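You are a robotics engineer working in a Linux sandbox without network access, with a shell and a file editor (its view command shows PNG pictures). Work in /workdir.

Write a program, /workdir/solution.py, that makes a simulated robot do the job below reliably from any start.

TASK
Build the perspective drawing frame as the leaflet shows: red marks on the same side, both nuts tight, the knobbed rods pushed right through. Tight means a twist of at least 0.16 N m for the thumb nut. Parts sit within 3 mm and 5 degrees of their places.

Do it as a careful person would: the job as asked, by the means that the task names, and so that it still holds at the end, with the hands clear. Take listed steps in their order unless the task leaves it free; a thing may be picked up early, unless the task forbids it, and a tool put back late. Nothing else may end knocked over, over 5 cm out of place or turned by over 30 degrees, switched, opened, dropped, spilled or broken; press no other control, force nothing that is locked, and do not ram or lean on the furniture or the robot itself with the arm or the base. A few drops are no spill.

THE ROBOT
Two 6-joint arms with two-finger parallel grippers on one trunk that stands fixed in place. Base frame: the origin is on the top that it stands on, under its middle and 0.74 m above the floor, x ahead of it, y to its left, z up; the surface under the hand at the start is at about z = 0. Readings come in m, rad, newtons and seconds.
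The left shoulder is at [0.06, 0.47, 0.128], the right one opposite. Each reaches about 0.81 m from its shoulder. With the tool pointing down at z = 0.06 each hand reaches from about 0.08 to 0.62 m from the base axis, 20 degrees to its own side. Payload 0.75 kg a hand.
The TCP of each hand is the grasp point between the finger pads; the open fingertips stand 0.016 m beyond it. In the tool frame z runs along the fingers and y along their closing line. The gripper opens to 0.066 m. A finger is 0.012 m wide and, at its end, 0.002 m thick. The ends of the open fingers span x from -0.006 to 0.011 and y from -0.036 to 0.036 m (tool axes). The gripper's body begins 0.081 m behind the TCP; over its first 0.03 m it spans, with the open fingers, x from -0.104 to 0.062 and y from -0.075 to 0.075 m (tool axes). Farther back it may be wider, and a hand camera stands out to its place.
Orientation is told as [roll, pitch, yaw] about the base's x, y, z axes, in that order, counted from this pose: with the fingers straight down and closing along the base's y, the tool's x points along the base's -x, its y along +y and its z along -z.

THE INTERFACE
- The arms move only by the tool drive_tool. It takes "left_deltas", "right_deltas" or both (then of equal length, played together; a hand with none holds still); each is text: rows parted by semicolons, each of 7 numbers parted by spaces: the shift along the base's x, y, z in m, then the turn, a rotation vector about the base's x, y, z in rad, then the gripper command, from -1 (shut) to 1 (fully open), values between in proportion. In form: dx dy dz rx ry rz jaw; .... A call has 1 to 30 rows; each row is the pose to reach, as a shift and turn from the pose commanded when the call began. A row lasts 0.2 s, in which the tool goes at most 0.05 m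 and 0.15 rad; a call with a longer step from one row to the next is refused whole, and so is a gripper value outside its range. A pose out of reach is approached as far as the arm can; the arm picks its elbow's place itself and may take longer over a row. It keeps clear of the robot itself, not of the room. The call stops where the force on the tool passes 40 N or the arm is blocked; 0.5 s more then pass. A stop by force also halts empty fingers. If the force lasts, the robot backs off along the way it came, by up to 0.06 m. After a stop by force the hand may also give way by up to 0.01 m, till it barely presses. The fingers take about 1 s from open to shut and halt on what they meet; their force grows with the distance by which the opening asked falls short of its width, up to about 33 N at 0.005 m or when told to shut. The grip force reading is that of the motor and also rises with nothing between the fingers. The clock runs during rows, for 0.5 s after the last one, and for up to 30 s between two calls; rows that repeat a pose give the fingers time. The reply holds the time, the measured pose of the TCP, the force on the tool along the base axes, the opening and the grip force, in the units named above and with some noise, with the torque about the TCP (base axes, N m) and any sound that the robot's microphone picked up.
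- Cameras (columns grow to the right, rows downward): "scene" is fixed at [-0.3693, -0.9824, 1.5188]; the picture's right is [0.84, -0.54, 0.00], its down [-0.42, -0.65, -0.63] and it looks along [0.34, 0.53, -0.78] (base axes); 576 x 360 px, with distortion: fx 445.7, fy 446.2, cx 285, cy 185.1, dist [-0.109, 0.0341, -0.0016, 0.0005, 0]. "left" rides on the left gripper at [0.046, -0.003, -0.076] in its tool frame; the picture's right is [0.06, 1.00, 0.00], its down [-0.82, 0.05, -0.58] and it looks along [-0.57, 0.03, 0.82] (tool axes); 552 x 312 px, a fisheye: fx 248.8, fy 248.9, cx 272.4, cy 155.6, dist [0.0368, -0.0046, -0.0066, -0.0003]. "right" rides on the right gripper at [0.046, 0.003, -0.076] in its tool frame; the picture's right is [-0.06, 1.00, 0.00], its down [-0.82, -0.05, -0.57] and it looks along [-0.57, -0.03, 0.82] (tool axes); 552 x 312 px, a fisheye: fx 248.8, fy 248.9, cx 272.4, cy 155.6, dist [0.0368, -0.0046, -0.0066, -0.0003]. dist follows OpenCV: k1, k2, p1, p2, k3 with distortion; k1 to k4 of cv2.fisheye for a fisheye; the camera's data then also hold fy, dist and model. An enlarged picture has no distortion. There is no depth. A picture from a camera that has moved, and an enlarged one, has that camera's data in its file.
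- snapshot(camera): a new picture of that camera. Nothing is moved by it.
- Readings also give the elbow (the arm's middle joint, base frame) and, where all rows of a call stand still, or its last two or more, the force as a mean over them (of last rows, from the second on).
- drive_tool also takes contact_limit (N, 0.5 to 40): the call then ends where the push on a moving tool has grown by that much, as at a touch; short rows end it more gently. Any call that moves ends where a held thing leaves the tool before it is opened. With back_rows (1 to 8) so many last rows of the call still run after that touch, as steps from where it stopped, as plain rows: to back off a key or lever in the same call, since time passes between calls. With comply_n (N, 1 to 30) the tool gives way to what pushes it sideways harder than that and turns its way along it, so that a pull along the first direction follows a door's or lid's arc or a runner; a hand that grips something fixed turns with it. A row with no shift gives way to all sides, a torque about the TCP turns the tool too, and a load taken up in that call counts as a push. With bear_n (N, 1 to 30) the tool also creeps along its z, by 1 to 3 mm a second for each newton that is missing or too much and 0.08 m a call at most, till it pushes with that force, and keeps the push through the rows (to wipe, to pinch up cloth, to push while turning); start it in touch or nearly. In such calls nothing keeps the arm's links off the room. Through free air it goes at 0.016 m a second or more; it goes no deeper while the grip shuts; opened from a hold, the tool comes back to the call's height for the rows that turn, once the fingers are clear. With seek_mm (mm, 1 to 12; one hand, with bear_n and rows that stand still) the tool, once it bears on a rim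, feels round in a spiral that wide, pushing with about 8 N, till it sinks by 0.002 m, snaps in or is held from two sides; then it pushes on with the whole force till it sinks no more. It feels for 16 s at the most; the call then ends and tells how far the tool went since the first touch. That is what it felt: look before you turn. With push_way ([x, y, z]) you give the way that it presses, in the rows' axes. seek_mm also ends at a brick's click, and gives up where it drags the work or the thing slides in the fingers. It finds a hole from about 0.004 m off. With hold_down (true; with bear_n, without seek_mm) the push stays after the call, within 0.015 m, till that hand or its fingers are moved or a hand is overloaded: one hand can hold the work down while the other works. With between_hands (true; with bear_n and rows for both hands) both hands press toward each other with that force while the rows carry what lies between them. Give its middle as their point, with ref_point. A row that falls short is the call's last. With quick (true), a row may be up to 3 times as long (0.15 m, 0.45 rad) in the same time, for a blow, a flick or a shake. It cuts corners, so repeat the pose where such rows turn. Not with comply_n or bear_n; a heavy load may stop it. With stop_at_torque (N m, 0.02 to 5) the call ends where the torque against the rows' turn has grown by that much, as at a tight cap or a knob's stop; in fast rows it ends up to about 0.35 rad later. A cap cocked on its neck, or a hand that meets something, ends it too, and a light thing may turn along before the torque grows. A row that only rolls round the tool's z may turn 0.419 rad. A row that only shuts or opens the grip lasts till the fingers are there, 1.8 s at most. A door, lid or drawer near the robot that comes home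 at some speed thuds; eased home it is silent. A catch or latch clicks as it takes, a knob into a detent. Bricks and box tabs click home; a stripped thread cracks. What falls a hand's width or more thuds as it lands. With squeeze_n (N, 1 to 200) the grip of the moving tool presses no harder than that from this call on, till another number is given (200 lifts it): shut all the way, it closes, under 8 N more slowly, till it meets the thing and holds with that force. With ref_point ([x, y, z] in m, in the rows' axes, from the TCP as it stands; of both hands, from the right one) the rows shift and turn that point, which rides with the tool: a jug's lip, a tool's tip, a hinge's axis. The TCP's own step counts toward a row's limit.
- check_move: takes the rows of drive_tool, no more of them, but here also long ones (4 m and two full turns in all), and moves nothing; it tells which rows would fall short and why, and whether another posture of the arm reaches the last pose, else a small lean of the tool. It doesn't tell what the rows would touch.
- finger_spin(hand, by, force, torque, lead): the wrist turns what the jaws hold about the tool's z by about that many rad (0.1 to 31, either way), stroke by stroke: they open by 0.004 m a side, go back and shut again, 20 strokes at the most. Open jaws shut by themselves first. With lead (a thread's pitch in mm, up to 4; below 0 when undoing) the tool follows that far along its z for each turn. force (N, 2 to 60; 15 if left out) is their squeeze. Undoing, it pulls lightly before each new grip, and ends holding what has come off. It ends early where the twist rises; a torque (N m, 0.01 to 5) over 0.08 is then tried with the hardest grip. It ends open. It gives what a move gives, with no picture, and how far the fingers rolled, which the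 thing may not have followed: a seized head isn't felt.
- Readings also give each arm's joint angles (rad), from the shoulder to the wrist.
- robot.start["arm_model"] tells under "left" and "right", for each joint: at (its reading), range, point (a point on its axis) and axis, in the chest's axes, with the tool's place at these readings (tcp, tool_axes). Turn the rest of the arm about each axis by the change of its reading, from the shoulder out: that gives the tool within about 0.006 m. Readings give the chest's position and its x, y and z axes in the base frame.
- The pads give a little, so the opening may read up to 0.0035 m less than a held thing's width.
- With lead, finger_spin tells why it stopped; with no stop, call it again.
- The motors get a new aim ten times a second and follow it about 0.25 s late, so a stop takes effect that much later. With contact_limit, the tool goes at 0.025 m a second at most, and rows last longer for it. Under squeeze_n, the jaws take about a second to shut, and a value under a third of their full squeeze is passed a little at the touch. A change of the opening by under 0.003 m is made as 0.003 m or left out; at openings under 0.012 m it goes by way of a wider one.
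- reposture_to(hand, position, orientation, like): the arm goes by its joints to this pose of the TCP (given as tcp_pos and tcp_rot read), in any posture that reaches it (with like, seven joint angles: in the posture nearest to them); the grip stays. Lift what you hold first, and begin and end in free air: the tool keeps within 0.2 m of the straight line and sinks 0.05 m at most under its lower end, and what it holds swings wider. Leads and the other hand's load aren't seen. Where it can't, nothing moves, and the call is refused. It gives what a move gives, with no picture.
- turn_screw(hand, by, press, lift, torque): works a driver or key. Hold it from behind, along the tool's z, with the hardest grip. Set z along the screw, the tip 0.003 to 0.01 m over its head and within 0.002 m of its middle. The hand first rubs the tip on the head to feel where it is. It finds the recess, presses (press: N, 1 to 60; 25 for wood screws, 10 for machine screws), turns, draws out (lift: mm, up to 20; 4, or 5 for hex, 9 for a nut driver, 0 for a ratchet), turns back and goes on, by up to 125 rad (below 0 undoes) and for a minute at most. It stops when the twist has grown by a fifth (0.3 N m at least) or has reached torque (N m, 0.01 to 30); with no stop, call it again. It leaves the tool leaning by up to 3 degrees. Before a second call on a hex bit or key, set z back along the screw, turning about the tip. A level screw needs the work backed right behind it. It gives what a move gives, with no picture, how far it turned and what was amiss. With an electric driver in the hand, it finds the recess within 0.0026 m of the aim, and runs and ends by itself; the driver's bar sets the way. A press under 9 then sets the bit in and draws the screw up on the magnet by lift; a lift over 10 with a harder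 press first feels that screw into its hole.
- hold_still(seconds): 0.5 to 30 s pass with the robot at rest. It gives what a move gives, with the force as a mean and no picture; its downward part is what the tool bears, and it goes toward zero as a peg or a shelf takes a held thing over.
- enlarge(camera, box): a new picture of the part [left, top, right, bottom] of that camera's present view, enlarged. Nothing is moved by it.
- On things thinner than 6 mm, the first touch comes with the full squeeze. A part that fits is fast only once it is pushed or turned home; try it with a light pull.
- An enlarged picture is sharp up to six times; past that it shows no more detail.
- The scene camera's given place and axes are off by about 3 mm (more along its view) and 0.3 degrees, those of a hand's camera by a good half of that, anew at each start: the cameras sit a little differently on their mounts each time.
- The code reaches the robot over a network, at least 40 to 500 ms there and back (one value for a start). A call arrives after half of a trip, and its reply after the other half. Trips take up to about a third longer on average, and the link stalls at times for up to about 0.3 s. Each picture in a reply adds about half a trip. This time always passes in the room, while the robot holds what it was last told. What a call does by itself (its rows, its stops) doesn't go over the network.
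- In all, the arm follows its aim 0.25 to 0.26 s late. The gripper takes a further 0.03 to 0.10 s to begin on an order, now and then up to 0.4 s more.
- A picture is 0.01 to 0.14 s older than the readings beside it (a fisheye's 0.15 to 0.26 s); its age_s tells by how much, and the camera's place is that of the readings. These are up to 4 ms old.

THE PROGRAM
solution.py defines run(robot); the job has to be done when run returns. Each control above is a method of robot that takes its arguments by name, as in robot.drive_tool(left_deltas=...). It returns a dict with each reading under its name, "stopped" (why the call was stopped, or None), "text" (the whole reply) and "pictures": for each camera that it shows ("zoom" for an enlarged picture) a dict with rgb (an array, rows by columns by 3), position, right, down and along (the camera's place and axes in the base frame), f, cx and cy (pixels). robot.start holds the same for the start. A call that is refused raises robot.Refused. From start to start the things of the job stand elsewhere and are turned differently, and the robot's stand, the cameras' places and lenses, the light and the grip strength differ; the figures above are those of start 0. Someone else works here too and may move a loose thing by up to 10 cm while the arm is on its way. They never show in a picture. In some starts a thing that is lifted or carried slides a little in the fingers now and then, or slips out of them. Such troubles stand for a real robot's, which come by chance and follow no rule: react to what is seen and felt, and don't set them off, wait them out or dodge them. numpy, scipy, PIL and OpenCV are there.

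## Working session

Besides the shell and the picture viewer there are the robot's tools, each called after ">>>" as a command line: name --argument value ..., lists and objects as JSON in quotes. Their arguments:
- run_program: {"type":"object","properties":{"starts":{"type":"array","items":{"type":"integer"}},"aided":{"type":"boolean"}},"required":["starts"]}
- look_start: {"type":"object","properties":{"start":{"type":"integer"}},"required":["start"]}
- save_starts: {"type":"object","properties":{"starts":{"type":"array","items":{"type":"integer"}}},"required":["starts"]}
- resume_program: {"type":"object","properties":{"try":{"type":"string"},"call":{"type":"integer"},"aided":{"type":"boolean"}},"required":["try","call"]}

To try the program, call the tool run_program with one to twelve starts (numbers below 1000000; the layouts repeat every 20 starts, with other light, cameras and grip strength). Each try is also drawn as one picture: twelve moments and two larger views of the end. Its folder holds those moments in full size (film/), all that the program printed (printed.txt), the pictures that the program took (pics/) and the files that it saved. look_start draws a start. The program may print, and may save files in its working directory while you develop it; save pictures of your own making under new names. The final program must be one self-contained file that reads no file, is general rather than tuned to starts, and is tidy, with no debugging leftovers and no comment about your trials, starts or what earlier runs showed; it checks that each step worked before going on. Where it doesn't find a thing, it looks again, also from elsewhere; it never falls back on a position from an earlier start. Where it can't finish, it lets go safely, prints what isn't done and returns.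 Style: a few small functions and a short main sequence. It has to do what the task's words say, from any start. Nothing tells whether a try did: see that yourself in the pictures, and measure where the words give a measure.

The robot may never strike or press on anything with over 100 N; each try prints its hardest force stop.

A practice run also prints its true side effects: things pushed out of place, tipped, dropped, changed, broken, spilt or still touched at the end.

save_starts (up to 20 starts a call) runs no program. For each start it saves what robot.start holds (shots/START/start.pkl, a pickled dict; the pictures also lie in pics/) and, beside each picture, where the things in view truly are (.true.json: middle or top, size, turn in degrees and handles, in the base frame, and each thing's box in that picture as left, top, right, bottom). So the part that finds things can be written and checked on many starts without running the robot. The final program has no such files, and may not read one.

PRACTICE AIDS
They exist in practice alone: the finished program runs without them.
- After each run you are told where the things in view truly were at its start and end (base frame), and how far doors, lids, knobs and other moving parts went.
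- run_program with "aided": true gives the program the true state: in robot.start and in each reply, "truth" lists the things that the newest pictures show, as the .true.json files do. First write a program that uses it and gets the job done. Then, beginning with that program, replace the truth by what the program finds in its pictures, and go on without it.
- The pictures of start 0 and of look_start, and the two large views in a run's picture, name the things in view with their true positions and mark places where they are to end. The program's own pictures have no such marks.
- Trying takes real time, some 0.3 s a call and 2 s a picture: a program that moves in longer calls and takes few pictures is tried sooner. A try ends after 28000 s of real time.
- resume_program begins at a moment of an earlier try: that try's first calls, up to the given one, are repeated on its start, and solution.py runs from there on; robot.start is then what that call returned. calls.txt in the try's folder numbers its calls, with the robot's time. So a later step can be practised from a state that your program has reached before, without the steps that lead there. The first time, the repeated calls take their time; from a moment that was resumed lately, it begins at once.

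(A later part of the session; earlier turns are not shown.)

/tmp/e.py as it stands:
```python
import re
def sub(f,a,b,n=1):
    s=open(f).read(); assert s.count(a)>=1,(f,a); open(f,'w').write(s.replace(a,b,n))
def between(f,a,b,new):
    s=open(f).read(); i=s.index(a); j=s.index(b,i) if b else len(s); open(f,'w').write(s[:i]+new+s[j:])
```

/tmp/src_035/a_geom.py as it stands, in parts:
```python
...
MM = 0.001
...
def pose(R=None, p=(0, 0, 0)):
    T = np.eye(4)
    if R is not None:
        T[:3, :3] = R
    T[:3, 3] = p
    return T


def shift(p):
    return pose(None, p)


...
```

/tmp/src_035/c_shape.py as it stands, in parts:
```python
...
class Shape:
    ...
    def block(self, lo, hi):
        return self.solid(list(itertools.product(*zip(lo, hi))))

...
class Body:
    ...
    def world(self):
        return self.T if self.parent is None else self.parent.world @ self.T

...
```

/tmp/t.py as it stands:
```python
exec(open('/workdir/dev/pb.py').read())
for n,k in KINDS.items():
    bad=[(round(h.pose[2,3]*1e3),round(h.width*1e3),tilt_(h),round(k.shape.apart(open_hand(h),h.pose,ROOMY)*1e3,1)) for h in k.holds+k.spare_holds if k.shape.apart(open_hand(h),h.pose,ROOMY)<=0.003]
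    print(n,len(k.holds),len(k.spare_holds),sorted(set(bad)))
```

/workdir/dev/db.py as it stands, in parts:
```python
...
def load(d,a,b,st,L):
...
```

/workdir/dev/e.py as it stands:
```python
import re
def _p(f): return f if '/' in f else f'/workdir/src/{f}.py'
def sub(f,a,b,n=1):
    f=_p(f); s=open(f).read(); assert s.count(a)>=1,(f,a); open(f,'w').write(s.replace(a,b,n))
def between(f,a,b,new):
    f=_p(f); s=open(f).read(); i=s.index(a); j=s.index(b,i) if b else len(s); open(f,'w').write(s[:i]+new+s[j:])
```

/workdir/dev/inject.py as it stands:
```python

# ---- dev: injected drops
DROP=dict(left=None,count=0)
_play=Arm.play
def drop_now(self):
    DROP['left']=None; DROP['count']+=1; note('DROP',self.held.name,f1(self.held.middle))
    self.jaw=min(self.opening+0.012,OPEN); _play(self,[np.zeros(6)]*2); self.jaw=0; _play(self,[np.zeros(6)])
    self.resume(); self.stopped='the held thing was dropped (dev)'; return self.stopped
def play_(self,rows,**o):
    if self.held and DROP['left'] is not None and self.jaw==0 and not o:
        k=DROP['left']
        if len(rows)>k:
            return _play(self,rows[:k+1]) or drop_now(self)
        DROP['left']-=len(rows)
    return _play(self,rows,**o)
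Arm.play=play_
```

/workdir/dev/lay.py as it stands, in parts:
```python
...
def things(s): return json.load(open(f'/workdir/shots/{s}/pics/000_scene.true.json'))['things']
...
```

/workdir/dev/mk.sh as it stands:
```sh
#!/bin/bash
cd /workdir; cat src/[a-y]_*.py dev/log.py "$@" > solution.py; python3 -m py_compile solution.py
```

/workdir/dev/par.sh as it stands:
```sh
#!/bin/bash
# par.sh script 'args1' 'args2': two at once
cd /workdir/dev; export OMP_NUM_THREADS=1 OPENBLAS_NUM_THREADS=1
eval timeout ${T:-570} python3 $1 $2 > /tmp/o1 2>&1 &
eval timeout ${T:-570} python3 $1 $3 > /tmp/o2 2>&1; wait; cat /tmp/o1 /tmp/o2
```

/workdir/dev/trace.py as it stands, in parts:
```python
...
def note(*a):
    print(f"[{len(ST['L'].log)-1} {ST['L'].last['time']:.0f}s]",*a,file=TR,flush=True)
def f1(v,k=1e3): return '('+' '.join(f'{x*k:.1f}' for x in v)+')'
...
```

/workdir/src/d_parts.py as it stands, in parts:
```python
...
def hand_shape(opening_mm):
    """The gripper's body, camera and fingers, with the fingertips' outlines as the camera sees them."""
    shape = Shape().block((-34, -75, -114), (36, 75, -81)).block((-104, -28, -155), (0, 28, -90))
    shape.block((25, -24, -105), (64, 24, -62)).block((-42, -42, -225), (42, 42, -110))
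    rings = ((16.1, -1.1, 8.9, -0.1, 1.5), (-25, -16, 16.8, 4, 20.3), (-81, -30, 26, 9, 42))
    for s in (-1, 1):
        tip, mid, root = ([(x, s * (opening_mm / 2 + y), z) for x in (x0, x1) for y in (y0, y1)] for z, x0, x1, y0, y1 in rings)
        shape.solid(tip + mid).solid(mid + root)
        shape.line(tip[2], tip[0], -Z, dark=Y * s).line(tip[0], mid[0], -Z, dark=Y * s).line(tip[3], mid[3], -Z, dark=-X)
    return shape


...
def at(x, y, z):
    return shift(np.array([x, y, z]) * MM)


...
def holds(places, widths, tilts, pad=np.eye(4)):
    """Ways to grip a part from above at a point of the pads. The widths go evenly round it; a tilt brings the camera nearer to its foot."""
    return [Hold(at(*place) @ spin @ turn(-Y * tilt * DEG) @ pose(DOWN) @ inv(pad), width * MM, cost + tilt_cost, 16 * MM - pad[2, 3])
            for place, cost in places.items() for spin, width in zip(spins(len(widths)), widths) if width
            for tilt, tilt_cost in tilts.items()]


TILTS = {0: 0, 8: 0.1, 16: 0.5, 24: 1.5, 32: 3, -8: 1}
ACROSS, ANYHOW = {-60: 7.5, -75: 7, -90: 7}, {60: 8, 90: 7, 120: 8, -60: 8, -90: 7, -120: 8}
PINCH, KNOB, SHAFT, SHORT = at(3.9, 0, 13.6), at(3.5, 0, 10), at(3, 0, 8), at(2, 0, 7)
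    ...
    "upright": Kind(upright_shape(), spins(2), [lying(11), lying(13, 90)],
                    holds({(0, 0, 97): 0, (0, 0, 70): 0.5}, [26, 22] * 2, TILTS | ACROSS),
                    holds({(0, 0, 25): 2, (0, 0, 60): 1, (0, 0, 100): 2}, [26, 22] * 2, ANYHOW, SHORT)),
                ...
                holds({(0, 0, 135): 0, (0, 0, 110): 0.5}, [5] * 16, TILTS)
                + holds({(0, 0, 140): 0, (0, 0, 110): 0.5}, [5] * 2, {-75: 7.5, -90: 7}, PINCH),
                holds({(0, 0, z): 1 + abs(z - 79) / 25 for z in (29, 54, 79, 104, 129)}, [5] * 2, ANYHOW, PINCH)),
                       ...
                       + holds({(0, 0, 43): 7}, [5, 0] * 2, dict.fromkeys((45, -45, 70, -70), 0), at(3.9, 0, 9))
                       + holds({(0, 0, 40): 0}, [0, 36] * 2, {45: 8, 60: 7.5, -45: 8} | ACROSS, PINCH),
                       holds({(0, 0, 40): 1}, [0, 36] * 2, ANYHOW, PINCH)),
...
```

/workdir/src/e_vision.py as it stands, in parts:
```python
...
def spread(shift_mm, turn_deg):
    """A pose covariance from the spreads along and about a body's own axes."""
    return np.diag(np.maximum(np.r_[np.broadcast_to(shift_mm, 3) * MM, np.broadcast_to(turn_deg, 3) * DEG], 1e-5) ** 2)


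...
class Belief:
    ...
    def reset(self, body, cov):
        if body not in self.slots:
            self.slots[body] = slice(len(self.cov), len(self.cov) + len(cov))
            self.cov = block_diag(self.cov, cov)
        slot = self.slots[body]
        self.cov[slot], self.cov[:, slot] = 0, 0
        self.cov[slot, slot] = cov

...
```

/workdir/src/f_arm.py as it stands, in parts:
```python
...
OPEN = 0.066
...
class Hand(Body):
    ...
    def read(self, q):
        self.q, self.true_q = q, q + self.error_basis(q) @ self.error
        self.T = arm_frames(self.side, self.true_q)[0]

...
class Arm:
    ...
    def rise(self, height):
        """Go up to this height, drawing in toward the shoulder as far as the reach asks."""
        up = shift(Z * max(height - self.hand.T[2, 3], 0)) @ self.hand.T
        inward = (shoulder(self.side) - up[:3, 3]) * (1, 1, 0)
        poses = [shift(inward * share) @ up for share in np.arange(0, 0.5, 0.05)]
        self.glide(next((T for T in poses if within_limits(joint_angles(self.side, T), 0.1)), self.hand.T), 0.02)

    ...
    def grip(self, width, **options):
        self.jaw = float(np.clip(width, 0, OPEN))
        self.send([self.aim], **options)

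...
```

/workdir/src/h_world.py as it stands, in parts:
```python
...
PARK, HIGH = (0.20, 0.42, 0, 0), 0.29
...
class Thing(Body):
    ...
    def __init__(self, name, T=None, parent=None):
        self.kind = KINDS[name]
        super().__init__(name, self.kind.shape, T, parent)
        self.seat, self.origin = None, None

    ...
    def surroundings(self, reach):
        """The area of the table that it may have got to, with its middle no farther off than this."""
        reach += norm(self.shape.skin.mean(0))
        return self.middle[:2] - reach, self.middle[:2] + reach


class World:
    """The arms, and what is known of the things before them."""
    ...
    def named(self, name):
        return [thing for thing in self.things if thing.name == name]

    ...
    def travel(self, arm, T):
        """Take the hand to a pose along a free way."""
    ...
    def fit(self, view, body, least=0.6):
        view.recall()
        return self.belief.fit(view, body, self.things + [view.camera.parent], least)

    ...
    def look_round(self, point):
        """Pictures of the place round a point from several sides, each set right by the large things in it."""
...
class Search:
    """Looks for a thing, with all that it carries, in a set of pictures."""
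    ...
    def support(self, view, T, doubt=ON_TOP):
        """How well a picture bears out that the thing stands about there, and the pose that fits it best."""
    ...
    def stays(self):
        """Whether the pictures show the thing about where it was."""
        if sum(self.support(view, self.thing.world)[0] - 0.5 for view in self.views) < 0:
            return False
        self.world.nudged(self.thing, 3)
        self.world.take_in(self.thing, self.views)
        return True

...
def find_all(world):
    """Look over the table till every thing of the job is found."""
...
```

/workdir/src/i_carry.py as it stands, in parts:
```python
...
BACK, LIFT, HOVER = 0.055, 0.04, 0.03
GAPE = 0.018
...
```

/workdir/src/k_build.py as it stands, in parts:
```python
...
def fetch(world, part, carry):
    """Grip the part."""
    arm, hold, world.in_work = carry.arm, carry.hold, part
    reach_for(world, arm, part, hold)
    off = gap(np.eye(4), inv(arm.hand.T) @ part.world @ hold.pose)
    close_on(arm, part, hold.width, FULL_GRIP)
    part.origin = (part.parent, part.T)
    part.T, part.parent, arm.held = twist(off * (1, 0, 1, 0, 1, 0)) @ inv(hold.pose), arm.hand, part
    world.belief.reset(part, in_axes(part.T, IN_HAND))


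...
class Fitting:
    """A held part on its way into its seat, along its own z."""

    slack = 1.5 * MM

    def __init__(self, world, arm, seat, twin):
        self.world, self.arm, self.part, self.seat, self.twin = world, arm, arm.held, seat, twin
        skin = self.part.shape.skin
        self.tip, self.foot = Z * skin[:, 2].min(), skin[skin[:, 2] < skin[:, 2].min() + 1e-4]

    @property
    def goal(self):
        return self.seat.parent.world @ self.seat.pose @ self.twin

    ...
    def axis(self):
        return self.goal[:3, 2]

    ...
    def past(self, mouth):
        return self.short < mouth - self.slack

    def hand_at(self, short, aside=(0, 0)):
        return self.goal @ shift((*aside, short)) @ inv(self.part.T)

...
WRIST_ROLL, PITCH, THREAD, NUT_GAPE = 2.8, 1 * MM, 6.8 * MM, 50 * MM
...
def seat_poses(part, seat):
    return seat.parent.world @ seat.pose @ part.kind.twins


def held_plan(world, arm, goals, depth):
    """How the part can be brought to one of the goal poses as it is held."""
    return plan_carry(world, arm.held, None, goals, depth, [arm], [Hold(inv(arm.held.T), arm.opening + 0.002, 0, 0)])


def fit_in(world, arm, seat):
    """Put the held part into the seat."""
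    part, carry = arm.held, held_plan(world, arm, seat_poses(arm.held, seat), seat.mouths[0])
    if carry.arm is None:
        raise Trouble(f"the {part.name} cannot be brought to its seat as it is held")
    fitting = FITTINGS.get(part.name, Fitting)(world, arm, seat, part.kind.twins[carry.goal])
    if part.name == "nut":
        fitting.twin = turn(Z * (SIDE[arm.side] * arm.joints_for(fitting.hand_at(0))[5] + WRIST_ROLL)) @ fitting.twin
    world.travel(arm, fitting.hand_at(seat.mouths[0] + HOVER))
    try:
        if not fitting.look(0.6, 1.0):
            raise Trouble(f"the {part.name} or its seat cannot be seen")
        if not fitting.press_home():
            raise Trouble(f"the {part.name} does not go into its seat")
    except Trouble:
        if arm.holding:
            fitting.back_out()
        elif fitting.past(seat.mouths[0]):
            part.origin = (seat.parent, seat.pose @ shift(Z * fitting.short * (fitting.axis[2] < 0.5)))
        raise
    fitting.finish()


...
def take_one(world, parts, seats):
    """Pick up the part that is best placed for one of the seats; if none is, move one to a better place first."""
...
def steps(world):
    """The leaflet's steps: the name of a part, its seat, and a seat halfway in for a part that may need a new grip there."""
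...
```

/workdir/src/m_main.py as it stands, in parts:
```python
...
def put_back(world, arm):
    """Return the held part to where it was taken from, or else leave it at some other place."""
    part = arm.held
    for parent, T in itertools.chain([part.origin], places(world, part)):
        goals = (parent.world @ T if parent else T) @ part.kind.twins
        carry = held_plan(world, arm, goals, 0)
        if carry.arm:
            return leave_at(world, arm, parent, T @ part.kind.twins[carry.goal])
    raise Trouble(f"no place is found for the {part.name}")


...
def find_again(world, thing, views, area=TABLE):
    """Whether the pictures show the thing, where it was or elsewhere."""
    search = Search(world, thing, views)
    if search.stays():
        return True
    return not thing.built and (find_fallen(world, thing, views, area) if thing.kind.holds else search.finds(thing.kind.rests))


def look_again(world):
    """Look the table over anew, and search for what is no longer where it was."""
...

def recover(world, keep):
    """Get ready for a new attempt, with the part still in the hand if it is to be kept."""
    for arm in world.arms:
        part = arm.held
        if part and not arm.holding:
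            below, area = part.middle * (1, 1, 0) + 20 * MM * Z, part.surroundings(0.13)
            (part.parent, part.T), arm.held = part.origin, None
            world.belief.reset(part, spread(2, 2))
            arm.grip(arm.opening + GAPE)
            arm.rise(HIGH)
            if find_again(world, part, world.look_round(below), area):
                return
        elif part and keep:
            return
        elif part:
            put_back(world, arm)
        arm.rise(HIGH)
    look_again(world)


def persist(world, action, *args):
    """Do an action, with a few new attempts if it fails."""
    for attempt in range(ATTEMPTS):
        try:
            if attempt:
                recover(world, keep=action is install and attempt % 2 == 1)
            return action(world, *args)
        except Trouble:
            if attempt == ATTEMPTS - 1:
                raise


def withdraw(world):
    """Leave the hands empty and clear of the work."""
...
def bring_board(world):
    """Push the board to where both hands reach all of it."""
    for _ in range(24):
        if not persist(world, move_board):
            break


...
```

```bash
cd /workdir; cat > /tmp/ed.py <<'EOF'
exec(open('/workdir/dev/e.py').read())
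sub('d_parts','holds({(0, 0, 97): 0, (0, 0, 70): 0.5}, [26, 22] * 2, TILTS | ACROSS),','''holds({(0, 0, 97): 0, (0, 0, 70): 0.5}, [26, 22] * 2, TILTS) + holds({(0, 0, 100): 0}, [26, 22] * 2, ACROSS),''')
sub('d_parts','ACROSS, ANYHOW = {-60: 7.5,','ACROSS, ANYHOW = {-45: 7.5, -60: 7.5,')
sub('d_parts','holds({(0, 0, 140): 0, (0, 0, 110): 0.5}, [5] * 2, {-75: 7.5, -90: 7}, PINCH)','holds({(0, 0, 140): 0, (0, 0, 120): 0.5}, [5] * 2, ACROSS, PINCH)')
sub('d_parts','{45: 8, 60: 7.5, -45: 8} | ACROSS','{45: 8, 60: 7.5} | ACROSS')
sub('h_world','self.seat, self.origin = None, None','self.seat, self.origin, self.destination = None, None, None')
sub('k_build','''    slack = 1.5 * MM

    def __init__''','''    slack, height = 1.5 * MM, 0

    def __init__''')
sub('k_build','''    world.travel(arm, fitting.hand_at(seat.mouths[0] + HOVER))
''','''    part.destination = (seat.parent, seat.pose @ shift(Z * fitting.height))
    world.travel(arm, fitting.hand_at(seat.mouths[0] + HOVER))
''')
sub('k_build','''        elif fitting.past(seat.mouths[0]):
            part.origin = (seat.parent, seat.pose @ shift(Z * fitting.short * (fitting.axis[2] < 0.5)))
''','''        elif fitting.past(seat.mouths[0]):
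            part.origin = (seat.parent, seat.pose @ shift(Z * fitting.short))
''')
sub('k_build','''    part.origin = (part.parent, part.T)
''','''    part.origin = part.destination = (part.parent, part.T)
''')
between('m_main','def recover','def persist','''def find_dropped(world, arm):
    """Whether a part that has left the fingers is found: where it was bound for, where it came from, or below the hand."""
    part, arm.held = arm.held, None
    below, area = part.middle * (1, 1, 0) + 20 * MM * Z, part.surroundings(0.13)
    part.parent, part.T = part.destination
    world.belief.reset(part, spread(2, 2))
    arm.grip(arm.opening + GAPE)
    arm.rise(HIGH)
    views = world.look_round(below)
    if Search(world, part, views).stays():
        return True
    part.parent, part.T = part.origin
    return find_again(world, part, views, area)


def recover(world, keep):
    """Get ready for a new attempt, with the part still in the hand if it is to be kept."""
    for arm in world.arms:
        if arm.holding and keep:
            return
        if arm.holding:
            put_back(world, arm)
        elif arm.held and find_dropped(world, arm):
            return
        arm.rise(HIGH)
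    look_again(world)


''')
sub('m_main','goals = (parent.world @ T if parent else T) @ part.kind.twins','goals = shift(Z * 0.004) @ (parent.world @ T if parent else T) @ part.kind.twins')
EOF
python3 /tmp/ed.py; cd dev; python3 /tmp/t.py | grep -v "\[\]"; python3 pb.py 039_start372:0438
cat > db9.py <<'EOF'
"""does stays() see a part that fell into its seat?  run:state:first:last"""
exec(open('/workdir/dev/db.py').read())
for a in sys.argv[1:]:
    run,st,i,j=a.split(':'); d=glob.glob(f'/workdir/runs/{run}*')[0]; L=pickle.load(open(d+'/log.pkl','rb'))
    w,views=load(d,int(i),int(j),int(st),L); name,seat,*_=list(steps(w))[sum(t.built for t in w.things)]
    for v in views:
        for t in w.things:
            if not t.kind.holds: w.fit(v,t,0.7)
    part=[t for t in w.named(name) if not t.built][0]; part.parent,part.T=seat.parent,seat.pose@shift(Z*THREAD*(name=='nut')); w.belief.reset(part,spread(2,2))
    s=Search(w,part,views); print(a,name,[round(s.support(v,part.world)[0]) for v in views],s.stays(),f1(part.T[:3,3]-seat.pose[:3,3]))
EOF
for r in 370 371 375 368; do ls ../runs/039_start$r | grep state | cut -c6-9 | tr '\n' ' '; echo; done
```

```text
039_start372:0438 rod (219.2 199.6 32.6) yaw -161.0 z (0.9 0.5 -0.0) SEAT l-45/11 0s
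0042 0134 0157 0180 0203 0226 0248 0282 0315 0348 0381 0405 0458 0556 0615 0731 0802 0835 0912 0968 1008 1139 1251 1307 
0039 0050 0072 0093 0116 0139 0160 0212 0252 0316 0520 0598 0611 
0041 0057 0080 0130 0175 0197 0220 0242 0271 0337 0449 0451 
0038 0118 0143 0167 0191 0215 0270 0307 0333 0381 0435 0472 0494 0667 0696 0813 0911 0963 1031 1055 1283 1366 1456 
```

```bash
cd /workdir; cat > /tmp/ed.py <<'EOF'
exec(open('/workdir/dev/e.py').read())
sub('k_build','''        elif fitting.past(seat.mouths[0]):
            part.origin = (seat.parent, seat.pose @ shift(Z * fitting.short))
''','''        elif isinstance(fitting, Threading) and fitting.past(seat.mouths[0]):
            part.destination = (seat.parent, seat.pose @ shift(Z * fitting.short))
''')
EOF
python3 /tmp/ed.py; cd dev; ./par.sh db9.py "039_start370:1008:1018:1035 039_start371:252:262:285 039_start368:1055:1065:1088" "039_start375:271:282:305 039_start368:191:224:246 039_start374:0072:96:116" 2>&1 | tail -8 | cut -c1-200
```

```text
039_start375:271:282:305 nut [21, 5, 14, 12] True (-0.3 -0.8 6.5)
039_start368:191:224:246 rod [0, -18, -4, -21, -8] False (0.0 0.0 0.0)
Traceback (most recent call last):
  File "/workdir/dev/db9.py", line 5, in <module>
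    w,views=load(d,int(i),int(j),int(st),L); name,seat,*_=list(steps(w))[sum(t.built for t in w.things)]
            ~~~~^^^^^^^^^^^^^^^^^^^^^^^^^^^
  File "<string>", line 10, in load
FileNotFoundError: [Errno 2] No such file or directory: '/workdir/runs/039_start374/state0072.b64'
```

```bash
cd /workdir/dev; cat /tmp/o1 | cut -c1-200; cp ../src/d_parts.py /tmp/d_parts.bak; sed -i 's/block((-104, -28, -155), (0, 28, -90))/block((-114, -28, -155), (0, 28, -90))/' ../src/d_parts.py; cat > /tmp/pp.sh <<'EOF'
cd /workdir/dev; export OMP_NUM_THREADS=1 OPENBLAS_NUM_THREADS=1
python3 p1.py 2 4 6 10 12 14 18 0 > /tmp/o1 2>&1 &
python3 p1.py 1 5 7 9 11 13 15 19 17 > /tmp/o2 2>&1; wait
EOF
timeout 560 bash /tmp/pp.sh; cat /tmp/o1 /tmp/o2 | sed 's/.*rai:\([^ ]*\) nut.* nut:[^ ]* kno/\1 kno/' | cut -c1-150; cp /tmp/d_parts.bak ../src/d_parts.py; cat /tmp/bash_jobs.1000/5081d92d5d2e/stdout | sed 's/^\([0-9]*\) .* nut:[^ ]* kno/\1 kno/;s/ pos.*//' | tr '\n' ';'
```

```text
039_start370:1008:1018:1035 peep sight [5, 8, 1, 7] True (-0.2 0.2 -0.0)
039_start371:252:262:285 nut [19, 7, 13, 8] True (-0.3 0.6 6.3)
039_start368:1055:1065:1088 peep sight [0, 0, 0, 0, -9, 0] False (0.0 0.0 0.0)
r-12/2.4 kno:r-45/2.4 kno:r-45/2.2 pos:l24/1.7 pee:l16/0.5 | 49s sim 753
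r12/2.7 kno:r-45/2.1 kno:r-45/2.2 pos:l0/0.0 pee:l16/0.5 | 46s sim 770
r-12/1.9 kno:r-45/2.1 kno:r-45/2.1 pos:r0/0.0 pee:l16/0.5 | 42s sim 747
r-12/2.1 kno:r-45/2.1 kno:r-45/2.1 pos:l0/0.0 pee:l16/0.5 | 29s sim 744
r-12/2.3 kno:r-45/2.2 kno:r-45/2.1 pos:l0/0.0 pee:l16/0.8 | 55s sim 813
r-12/2.1 kno:r-45/2.1 kno:r-45/2.1 pos:l0/0.0 pee:l16/0.5 | 40s sim 718
r12/2.8 kno:r-45/2.1 kno:r-45/2.1 pos:r24/2.2 pee:l16/0.5 | 57s sim 869
r0/1.4 kno:r-70/2.5 kno:r-53/2.8 kno:r-45/2.4 pos:l0/0.0 pee:l16/0.8 | 130s sim 865
r-12/2.1 kno:r-60/5.6 kno:r-70/1.3 kno:r-45/2.1 pos:l0/0.0 pee:l16/0.5 | 42s sim 792
r-12/2.1 kno:r-45/2.1 kno:r-45/2.1 pos:l0/0.0 pee:l16/0.5 | 42s sim 734
r-12/2.5 kno:r-45/2.1 kno:r-45/2.1 pos:l0/0.0 pee:l16/0.5 | 47s sim 746
r12/2.8 kno:r-45/2.3 kno:r-45/2.4 pos:l0/0.0 pee:l16/0.5 | 36s sim 718
r-12/2.3 kno:r-45/2.2 kno:r-45/2.1 pos:l0/0.0 pee:l16/0.8 | 37s sim 697
r-12/2.0 kno:r-45/2.1 kno:r-45/2.2 pos:l0/0.0 pee:l16/0.5 | 50s sim 800
r-12/2.1 kno:r-70/2.6 kno:r-45/2.1 kno:r-70/1.4 kno:r-45/2.1 pos:l60/9.0 >(190,0,39) pos:l16/1.3 pee:l16/0.5 | 58s sim 821
r-12/2.0 kno:r-45/2.1 kno:r-45/2.1 pos:l60/8.7 pos:l0/0.0 pee:l16/0.5 | 57s sim 873
r-12/2.1 kno:r-45/2.1 kno:r-45/2.2 pos:l16/1.5 pee:l16/1.8 | 88s sim 822
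0 kno:r-70/2.3 kno:r-53/2.8 kno:r-45/2.4;2 kno:r-45/2.4 kno:r-45/2.2;4 kno:r-45/2.1 kno:r-45/2.2;6 kno:r-45/2.1 kno:r-45/2.1;8 kno:r-45/2.1 kno:r-45/2.1;10 kno:r-45/2.1 kno:r-45/2.1;12 kno:r-45/2.2 kno:r-45/2.1;14 kno:r-45/2.1 kno:r-45/2.1;16 kno:r-45/2.5 kno:r-45/2.3;18 kno:r-45/2.1 kno:r-45/2.1;1 kno:r-60/5.6 kno:r-70/1.3 kno:r-45/2.1;3 kno:r-45/2.1 kno:r-45/2.1;5 kno:r-45/2.1 kno:r-45/2.1;7 kno:r-45/2.1 kno:r-45/2.1;9 kno:r-45/2.3 kno:r-45/2.4;11 kno:r-45/2.2 kno:r-45/2.1;13 kno:r-45/2.1 kno:r-45/2.2;15 kno:r-70/2.4 kno:r-45/2.1 kno:r-70/1.4 kno:r-45/2.1;17 kno:r-45/2.1 kno:r-45/2.2;19 kno:r-45/2.1 kno:r-45/2.1;
```

```bash
cd /workdir; cat > /tmp/ed.py <<'EOF'
exec(open('/workdir/dev/e.py').read())
sub('d_parts','''    shape.block((25, -24, -105), (64, 24, -62)).block((-42, -42, -225), (42, 42, -110))
''','''    shape.block((-116, -28, -155), (0, 28, -115)).block((25, -24, -105), (64, 24, -62)).block((-42, -42, -225), (42, 42, -110))
''')
EOF
python3 /tmp/ed.py; cat > dev/dj.py <<'EOF'

# ---- dev: drop and recover parts again and again, without building
def main(L):
    w=World(L); find_all(w); bring_board(w); rng=np.random.default_rng(int(L.start['left_tcp_pos'][0]*1e5))
    S={}
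    for name,*seats in steps(w): S.setdefault(name,[]).append(seats)
    board=w.named('board')[0]
    S['nut']=[[s._replace(parent=board,pose=at(0,69,157)@s.pose)] for s, in S['nut']]
    S['peep sight']=[[s._replace(parent=board,pose=at(0,-75,25)@s.pose)] for s, in S['peep sight']]
    for name,k,times in [('nut',0,3),('peep sight',0,2),('rod',0,1),('upright',0,1)]:
        seats=S[name][0]; part=w.named(name)[k]
        def take(w):
            return next((a for a in w.arms if a.held),None) or take_one(w,[part],seats)
        try:
            for n in range(times+1):
                arm=persist(w,take); note('install -> done')
                if n==times:
                    if name in ('rod','upright'): persist(w,install,name,*seats)
                    else: put_back(w,arm); arm.rise(HIGH)
                    break
                DROP['left']=int(rng.integers(4,24))
                try:
                    c=held_plan(w,arm,seat_poses(part,seats[0]),seats[0].mouths[0]); f=Fitting(w,arm,seats[0],part.kind.twins[c.goal or 0])
                    w.travel(arm,shift(Z*0.05)@f.hand_at(seats[0].mouths[0]+HOVER)); drop_now(arm)
                except Trouble:
                    if DROP['left'] is not None: drop_now(arm)
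                recover(w,False)
        except Trouble as t:
            print('SKIP',name,t); note('TROUBLE in SKIP',name,t); DROP['left']=None
            for a in w.arms:
                if a.held: a.grip(OPEN); a.held=None
                a.rise(HIGH)
            w.things.remove(part); w.in_work=None
    withdraw(w)
EOF
sed -i 's/ATTEMPTS=.*//' dev/dj.py; echo "ATTEMPTS=3" >> dev/dj.py; dev/mk.sh dev/trace.py dev/inject.py dev/dj.py
```

```text
(no output)
```

>>> run_program --starts '[385,389,391,394,387,384]' --aided true

```text
start 385: the program ran to its end; ended at 1374 s after 438 calls; force stops 0; side effects: none; picture: runs/040_start385/film.png
truly, at the start (base frame, m): weighted base board middle [0.342, 0.003, 0.019], turned -91.0 degrees; drilled upright middle [0.354, 0.362, 0.09], turned -98.0 degrees; drilled upright middle [0.345, 0.297, 0.09], turned -98.0 degrees; plain grid rod middle [0.283, 0.375, 0.085], turned -98.0 degrees; plain grid rod middle [0.277, 0.33, 0.085], turned -98.0 degrees; plain grid rod middle [0.271, 0.286, 0.085], turned -98.0 degrees; sight post middle [0.212, 0.254, 0.031], turned 94.0 degrees; peep sight middle [0.266, 0.238, 0.043], turned -98.0 degrees; knobbed grid rod middle [0.325, -0.323, 0.02], turned 171.0 degrees; knobbed grid rod middle [0.374, -0.33, 0.02], turned 171.0 degrees; head rail middle [0.169, -0.274, 0.008], turned -75.0 degrees; thumb nut middle [0.372, -0.174, 0.009], turned 70.0 degrees; thumb nut middle [0.456, -0.153, 0.009], turned 141.0 degrees; drilled stand middle [0.31, 0.297, 0.015], turned -98.0 degrees; notched rest middle [0.35, -0.323, 0.012], turned -98.0 degrees; leaflet middle [0.656, 0.005, 0.133], turned -90.0 degrees
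truly, at the end (base frame, m): weighted base board middle [0.216, 0.023, 0.019], turned -88.0 degrees; drilled upright middle [0.284, -0.066, 0.097], turned -88.0 degrees; drilled upright middle [0.344, 0.298, 0.09], turned -98.0 degrees; plain grid rod middle [0.295, -0.012, 0.092], turned -164.0 degrees; plain grid rod middle [0.276, 0.331, 0.085], turned -98.0 degrees; plain grid rod middle [0.27, 0.286, 0.085], turned -98.0 degrees; sight post middle [0.212, 0.254, 0.031], turned 94.0 degrees; peep sight middle [0.268, 0.169, 0.003], turned 101.0 degrees; knobbed grid rod middle [0.325, -0.323, 0.02], turned 171.0 degrees; knobbed grid rod middle [0.374, -0.33, 0.02], turned 171.0 degrees; head rail middle [0.169, -0.274, 0.008], turned -75.0 degrees; thumb nut middle [0.372, -0.174, 0.009], turned 70.0 degrees; thumb nut middle [0.255, -0.107, 0.011], turned -24.0 degrees; drilled stand middle [0.309, 0.298, 0.015], turned -98.0 degrees; notched rest middle [0.35, -0.323, 0.012], turned -98.0 degrees
SKIP nut no way is found to bring a nut to its seat
SKIP peep sight no way is found to bring a peep sight to its seat

start 389: the program ran to its end; ended at 2400 s after 705 calls; force stops 0; side effects: none; picture: runs/040_start389/film.png
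truly, at the start (base frame, m): weighted base board middle [0.308, 0.022, 0.019], turned -98.0 degrees; drilled upright middle [0.42, 0.358, 0.09], turned -107.0 degrees; drilled upright middle [0.401, 0.296, 0.09], turned -107.0 degrees; plain grid rod middle [0.352, 0.382, 0.085], turned -107.0 degrees; plain grid rod middle [0.339, 0.339, 0.085], turned -107.0 degrees; plain grid rod middle [0.326, 0.295, 0.085], turned -107.0 degrees; sight post middle [0.145, 0.29, 0.031], turned -136.0 degrees; peep sight middle [0.314, 0.249, 0.043], turned -107.0 degrees; knobbed grid rod middle [0.29, -0.267, 0.02], turned 174.0 degrees; knobbed grid rod middle [0.34, -0.272, 0.02], turned 174.0 degrees; head rail middle [0.102, -0.236, 0.008], turned -101.0 degrees; thumb nut middle [0.42, -0.163, 0.009], turned 69.0 degrees; thumb nut middle [0.51, -0.153, 0.009], turned 147.0 degrees; drilled stand middle [0.366, 0.301, 0.015], turned -107.0 degrees; leaflet middle [0.592, 0.096, 0.133], turned -87.0 degrees; notched rest middle [0.315, -0.266, 0.012], turned -96.0 degrees
truly, at the end (base frame, m): weighted base board middle [0.209, 0.025, 0.019], turned -87.0 degrees; drilled upright middle [0.279, -0.063, 0.097], turned 93.0 degrees; drilled upright middle [0.401, 0.296, 0.09], turned -107.0 degrees; plain grid rod middle [0.179, 0.069, 0.027], turned 47.0 degrees; plain grid rod middle [0.287, -0.008, 0.092], turned 89.0 degrees; plain grid rod middle [0.325, 0.296, 0.085], turned -107.0 degrees; sight post middle [0.145, 0.29, 0.031], turned -136.0 degrees; peep sight middle [0.257, 0.103, 0.051], turned 166.0 degrees; knobbed grid rod middle [0.29, -0.267, 0.02], turned 174.0 degrees; knobbed grid rod middle [0.34, -0.272, 0.02], turned 174.0 degrees; head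 rail middle [0.102, -0.236, 0.008], turned -101.0 degrees; thumb nut middle [0.42, -0.163, 0.009], turned 69.0 degrees; thumb nut middle [0.183, -0.002, 0.034], turned 0.0 degrees; notched rest middle [0.315, -0.266, 0.012], turned -96.0 degrees; drilled stand middle [0.366, 0.301, 0.015], turned -107.0 degrees
SKIP peep sight no place is found to look from

start 391: the program ran to its end; ended at 2010 s after 609 calls; force stops 0; side effects: none; picture: runs/040_start391/film.png
truly, at the start (base frame, m): weighted base board middle [0.238, 0.032, 0.019], turned -104.0 degrees; drilled upright middle [0.316, 0.365, 0.09], turned -89.0 degrees; drilled upright middle [0.318, 0.3, 0.09], turned -89.0 degrees; plain grid rod middle [0.244, 0.366, 0.085], turned -89.0 degrees; plain grid rod middle [0.245, 0.321, 0.085], turned -89.0 degrees; plain grid rod middle [0.246, 0.276, 0.085], turned -89.0 degrees; sight post middle [0.245, 0.43, 0.031], turned 161.0 degrees; peep sight middle [0.249, 0.228, 0.043], turned -89.0 degrees; knobbed grid rod middle [0.339, -0.29, 0.02], turned -179.0 degrees; knobbed grid rod middle [0.389, -0.289, 0.02], turned -179.0 degrees; head rail middle [0.189, -0.325, 0.008], turned 104.0 degrees; thumb nut middle [0.418, -0.053, 0.009], turned 118.0 degrees; thumb nut middle [0.469, -0.167, 0.009], turned -167.0 degrees; leaflet middle [0.56, 0.119, 0.133], turned -91.0 degrees; drilled stand middle [0.283, 0.294, 0.015], turned -89.0 degrees; notched rest middle [0.364, -0.286, 0.012], turned -88.0 degrees
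truly, at the end (base frame, m): weighted base board middle [0.214, 0.04, 0.019], turned -93.0 degrees; drilled upright middle [0.274, -0.131, 0.031], turned -93.0 degrees; drilled upright middle [0.316, 0.3, 0.09], turned -89.0 degrees; plain grid rod middle [0.283, -0.007, 0.092], turned 58.0 degrees; plain grid rod middle [0.243, 0.321, 0.085], turned -89.0 degrees; plain grid rod middle [0.244, 0.276, 0.085], turned -89.0 degrees; sight post middle [0.245, 0.43, 0.031], turned 161.0 degrees; peep sight middle [0.172, 0.026, 0.028], turned -35.0 degrees; knobbed grid rod middle [0.339, -0.29, 0.02], turned -179.0 degrees; knobbed grid rod middle [0.389, -0.289, 0.02], turned -179.0 degrees; head rail middle [0.189, -0.325, 0.008], turned 104.0 degrees; thumb nut middle [0.272, -0.054, 0.04], turned 156.0 degrees; thumb nut middle [0.469, -0.167, 0.009], turned -167.0 degrees; drilled stand middle [0.281, 0.294, 0.015], turned -89.0 degrees; notched rest middle [0.364, -0.286, 0.012], turned -88.0 degrees
SKIP upright no place is found for the upright

start 394: the program ran to its end; ended at 2057 s after 636 calls; force stops 0; side effects: none; picture: runs/040_start394/film.png
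truly, at the start (base frame, m): weighted base board middle [0.189, 0.087, 0.019], turned -94.0 degrees; drilled upright middle [0.47, 0.31, 0.09], turned -96.0 degrees; drilled upright middle [0.462, 0.246, 0.09], turned -96.0 degrees; plain grid rod middle [0.398, 0.321, 0.085], turned -96.0 degrees; plain grid rod middle [0.393, 0.277, 0.085], turned -96.0 degrees; plain grid rod middle [0.388, 0.232, 0.085], turned -96.0 degrees; sight post middle [0.42, 0.384, 0.031], turned -177.0 degrees; peep sight middle [0.385, 0.184, 0.043], turned -96.0 degrees; knobbed grid rod middle [0.369, -0.232, 0.02], turned 166.0 degrees; knobbed grid rod middle [0.418, -0.244, 0.02], turned 166.0 degrees; head rail middle [0.228, -0.236, 0.008], turned 116.0 degrees; thumb nut middle [0.469, 0.046, 0.009], turned -76.0 degrees; thumb nut middle [0.517, -0.167, 0.009], turned 119.0 degrees; drilled stand middle [0.427, 0.245, 0.015], turned -96.0 degrees; notched rest middle [0.394, -0.235, 0.012], turned -104.0 degrees; leaflet middle [0.618, 0.11, 0.133], turned -92.0 degrees
truly, at the end (base frame, m): weighted base board middle [0.212, 0.018, 0.019], turned -88.0 degrees; drilled upright middle [0.453, 0.286, 0.043], turned -106.0 degrees; drilled upright middle [0.462, 0.246, 0.09], turned -96.0 degrees; plain grid rod middle [0.182, 0.0, 0.027], turned 136.0 degrees; plain grid rod middle [0.393, 0.277, 0.085], turned -96.0 degrees; plain grid rod middle [0.388, 0.232, 0.085], turned -96.0 degrees; sight post middle [0.42, 0.384, 0.031], turned -177.0 degrees; peep sight middle [0.36, 0.137, 0.014], turned -168.0 degrees; knobbed grid rod middle [0.369, -0.232, 0.02], turned 166.0 degrees; knobbed grid rod middle [0.418, -0.244, 0.02], turned 166.0 degrees; head rail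 middle [0.228, -0.236, 0.008], turned 116.0 degrees; thumb nut middle [0.241, -0.05, 0.034], turned 162.0 degrees; thumb nut middle [0.517, -0.167, 0.009], turned 119.0 degrees; notched rest middle [0.394, -0.235, 0.012], turned -104.0 degrees; drilled stand middle [0.427, 0.245, 0.015], turned -96.0 degrees
SKIP nut no way is found to bring a nut to its seat
SKIP peep sight no way is found to bring a peep sight to its seat
SKIP rod the rod is not where it was
SKIP upright no way is found to bring a upright to its seat

start 387: the program ran to its end; ended at 2109 s after 660 calls; force stops 0; side effects: none; picture: runs/040_start387/film.png
truly, at the start (base frame, m): weighted base board middle [0.247, 0.069, 0.019], turned -13.0 degrees; drilled upright middle [0.474, 0.381, 0.09], turned -104.0 degrees; drilled upright middle [0.459, 0.318, 0.09], turned -104.0 degrees; plain grid rod middle [0.405, 0.401, 0.085], turned -104.0 degrees; plain grid rod middle [0.394, 0.358, 0.085], turned -104.0 degrees; plain grid rod middle [0.383, 0.314, 0.085], turned -104.0 degrees; sight post middle [0.258, 0.476, 0.031], turned -57.0 degrees; peep sight middle [0.374, 0.267, 0.043], turned -104.0 degrees; knobbed grid rod middle [0.339, -0.227, 0.02], turned -156.0 degrees; knobbed grid rod middle [0.385, -0.206, 0.02], turned -156.0 degrees; head rail middle [0.146, -0.204, 0.008], turned 105.0 degrees; thumb nut middle [0.46, -0.04, 0.009], turned 31.0 degrees; thumb nut middle [0.476, -0.103, 0.009], turned 148.0 degrees; drilled stand middle [0.423, 0.322, 0.015], turned -104.0 degrees; notched rest middle [0.361, -0.214, 0.012], turned -65.0 degrees; leaflet middle [0.652, 0.062, 0.133], turned -89.0 degrees
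truly, at the end (base frame, m): weighted base board middle [0.223, 0.042, 0.019], turned -94.0 degrees; drilled upright middle [0.282, -0.054, 0.097], turned -94.0 degrees; drilled upright middle [0.458, 0.319, 0.09], turned -104.0 degrees; plain grid rod middle [0.296, 0.0, 0.092], turned -95.0 degrees; plain grid rod middle [0.393, 0.358, 0.085], turned -104.0 degrees; plain grid rod middle [0.381, 0.313, 0.085], turned -101.0 degrees; sight post middle [0.258, 0.476, 0.031], turned -57.0 degrees; peep sight middle [0.151, -0.033, 0.028], turned -28.0 degrees; knobbed grid rod middle [0.339, -0.227, 0.02], turned -156.0 degrees; knobbed grid rod middle [0.385, -0.206, 0.02], turned -156.0 degrees; head rail middle [0.146, -0.204, 0.008], turned 105.0 degrees; thumb nut middle [0.224, -0.003, 0.034], turned -5.0 degrees; thumb nut middle [0.476, -0.103, 0.009], turned 148.0 degrees; drilled stand middle [0.422, 0.322, 0.015], turned -103.0 degrees; notched rest middle [0.361, -0.214, 0.012], turned -65.0 degrees

start 384: the program ran to its end; ended at 1816 s after 556 calls; force stops 0; side effects: none; picture: runs/040_start384/film.png
truly, at the start (base frame, m): weighted base board middle [0.226, 0.078, 0.019], turned -28.0 degrees; drilled upright middle [0.293, 0.442, 0.09], turned -55.0 degrees; drilled upright middle [0.33, 0.389, 0.09], turned -55.0 degrees; plain grid rod middle [0.232, 0.403, 0.085], turned -55.0 degrees; plain grid rod middle [0.258, 0.366, 0.085], turned -55.0 degrees; plain grid rod middle [0.283, 0.329, 0.085], turned -55.0 degrees; sight post middle [0.444, 0.126, 0.031], turned -110.0 degrees; peep sight middle [0.312, 0.291, 0.043], turned -55.0 degrees; knobbed grid rod middle [0.31, -0.225, 0.02], turned 175.0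 degrees; knobbed grid rod middle [0.36, -0.229, 0.02], turned 175.0 degrees; head rail middle [0.186, -0.225, 0.008], turned -108.0 degrees; thumb nut middle [0.454, -0.097, 0.009], turned -21.0 degrees; thumb nut middle [0.519, -0.143, 0.009], turned -116.0 degrees; notched rest middle [0.335, -0.224, 0.012], turned -95.0 degrees; drilled stand middle [0.304, 0.365, 0.015], turned -55.0 degrees; leaflet middle [0.586, 0.153, 0.133], turned -89.0 degrees
truly, at the end (base frame, m): weighted base board middle [0.221, 0.02, 0.019], turned -85.0 degrees; drilled upright middle [0.294, -0.064, 0.097], turned 95.0 degrees; drilled upright middle [0.329, 0.389, 0.09], turned -55.0 degrees; plain grid rod middle [0.3, -0.011, 0.092], turned -146.0 degrees; plain grid rod middle [0.256, 0.366, 0.085], turned -55.0 degrees; plain grid rod middle [0.282, 0.329, 0.085], turned -55.0 degrees; sight post middle [0.444, 0.126, 0.031], turned -110.0 degrees; peep sight middle [0.312, 0.291, 0.043], turned -55.0 degrees; knobbed grid rod middle [0.31, -0.225, 0.02], turned 175.0 degrees; knobbed grid rod middle [0.36, -0.229, 0.02], turned 175.0 degrees; head rail middle [0.186, -0.225, 0.008], turned -108.0 degrees; thumb nut middle [0.347, -0.13, 0.012], turned 97.0 degrees; thumb nut middle [0.519, -0.143, 0.009], turned -116.0 degrees; drilled stand middle [0.303, 0.365, 0.015], turned -55.0 degrees; notched rest middle [0.335, -0.224, 0.012], turned -95.0 degrees
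SKIP nut no way is found to bring a nut to its seat
```

```bash
cd /workdir; ls; wc src/*.py; ls -d runs/040* tries/040* 2>/dev/null | head; cat dev/dd.sh; cat dev/mk.sh
```

```text
__pycache__
dev
keep
old
pics
runs
shots
solution.py
src
start0
v
    93    232   1751 src/a_geom.py
    71    495   3224 src/b_kin.py
   156    877   6825 src/c_shape.py
   167   1349   8676 src/d_parts.py
   370   2440  19037 src/e_vision.py
   236   1386  11424 src/f_arm.py
    70    366   2941 src/g_room.py
   269   1588  13110 src/h_world.py
   157   1067   7835 src/i_carry.py
   173   1211   9432 src/j_board.py
   457   2513  20725 src/k_build.py
    41    260   2038 src/l_check.py
   120    515   4310 src/m_main.py
  2380  14299 111328 total
runs/040_start384
runs/040_start385
runs/040_start387
runs/040_start389
runs/040_start391
runs/040_start394
#!/bin/bash
# dd.sh RUN: what followed each drop
cd /workdir; for d in runs/$1*; do echo "== $d $(head -2 $d/printed.txt | cut -c1-100)"; grep "DROP\|TROUBLE\|finds\|fetch [a-z]\|put_down (\|Error\|install -> done" $d/trace.txt | awk '/TO DROP/{next} /DROP/{f=1;n=0} /install -> done/{if(f)print $1,"ok"; f=0; next} /dropped \(dev/{next} f&&n<'${N:-9}'{k=$1; if(k!=l||$0!~/TROUBLE/){print;n++}; l=k}' | sed 's/ [0-9]*s\]/]/;s/ yaw [-0-9.]*//;s/\([0-9]\)\.[0-9]\([ )]\)/\1\2/;s/ cpu.*//;s/TROUBLE in/T/' | cut -c1-${W:-110}; done
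#!/bin/bash
cd /workdir; cat src/[a-y]_*.py dev/log.py "$@" > solution.py; python3 -m py_compile solution.py
```

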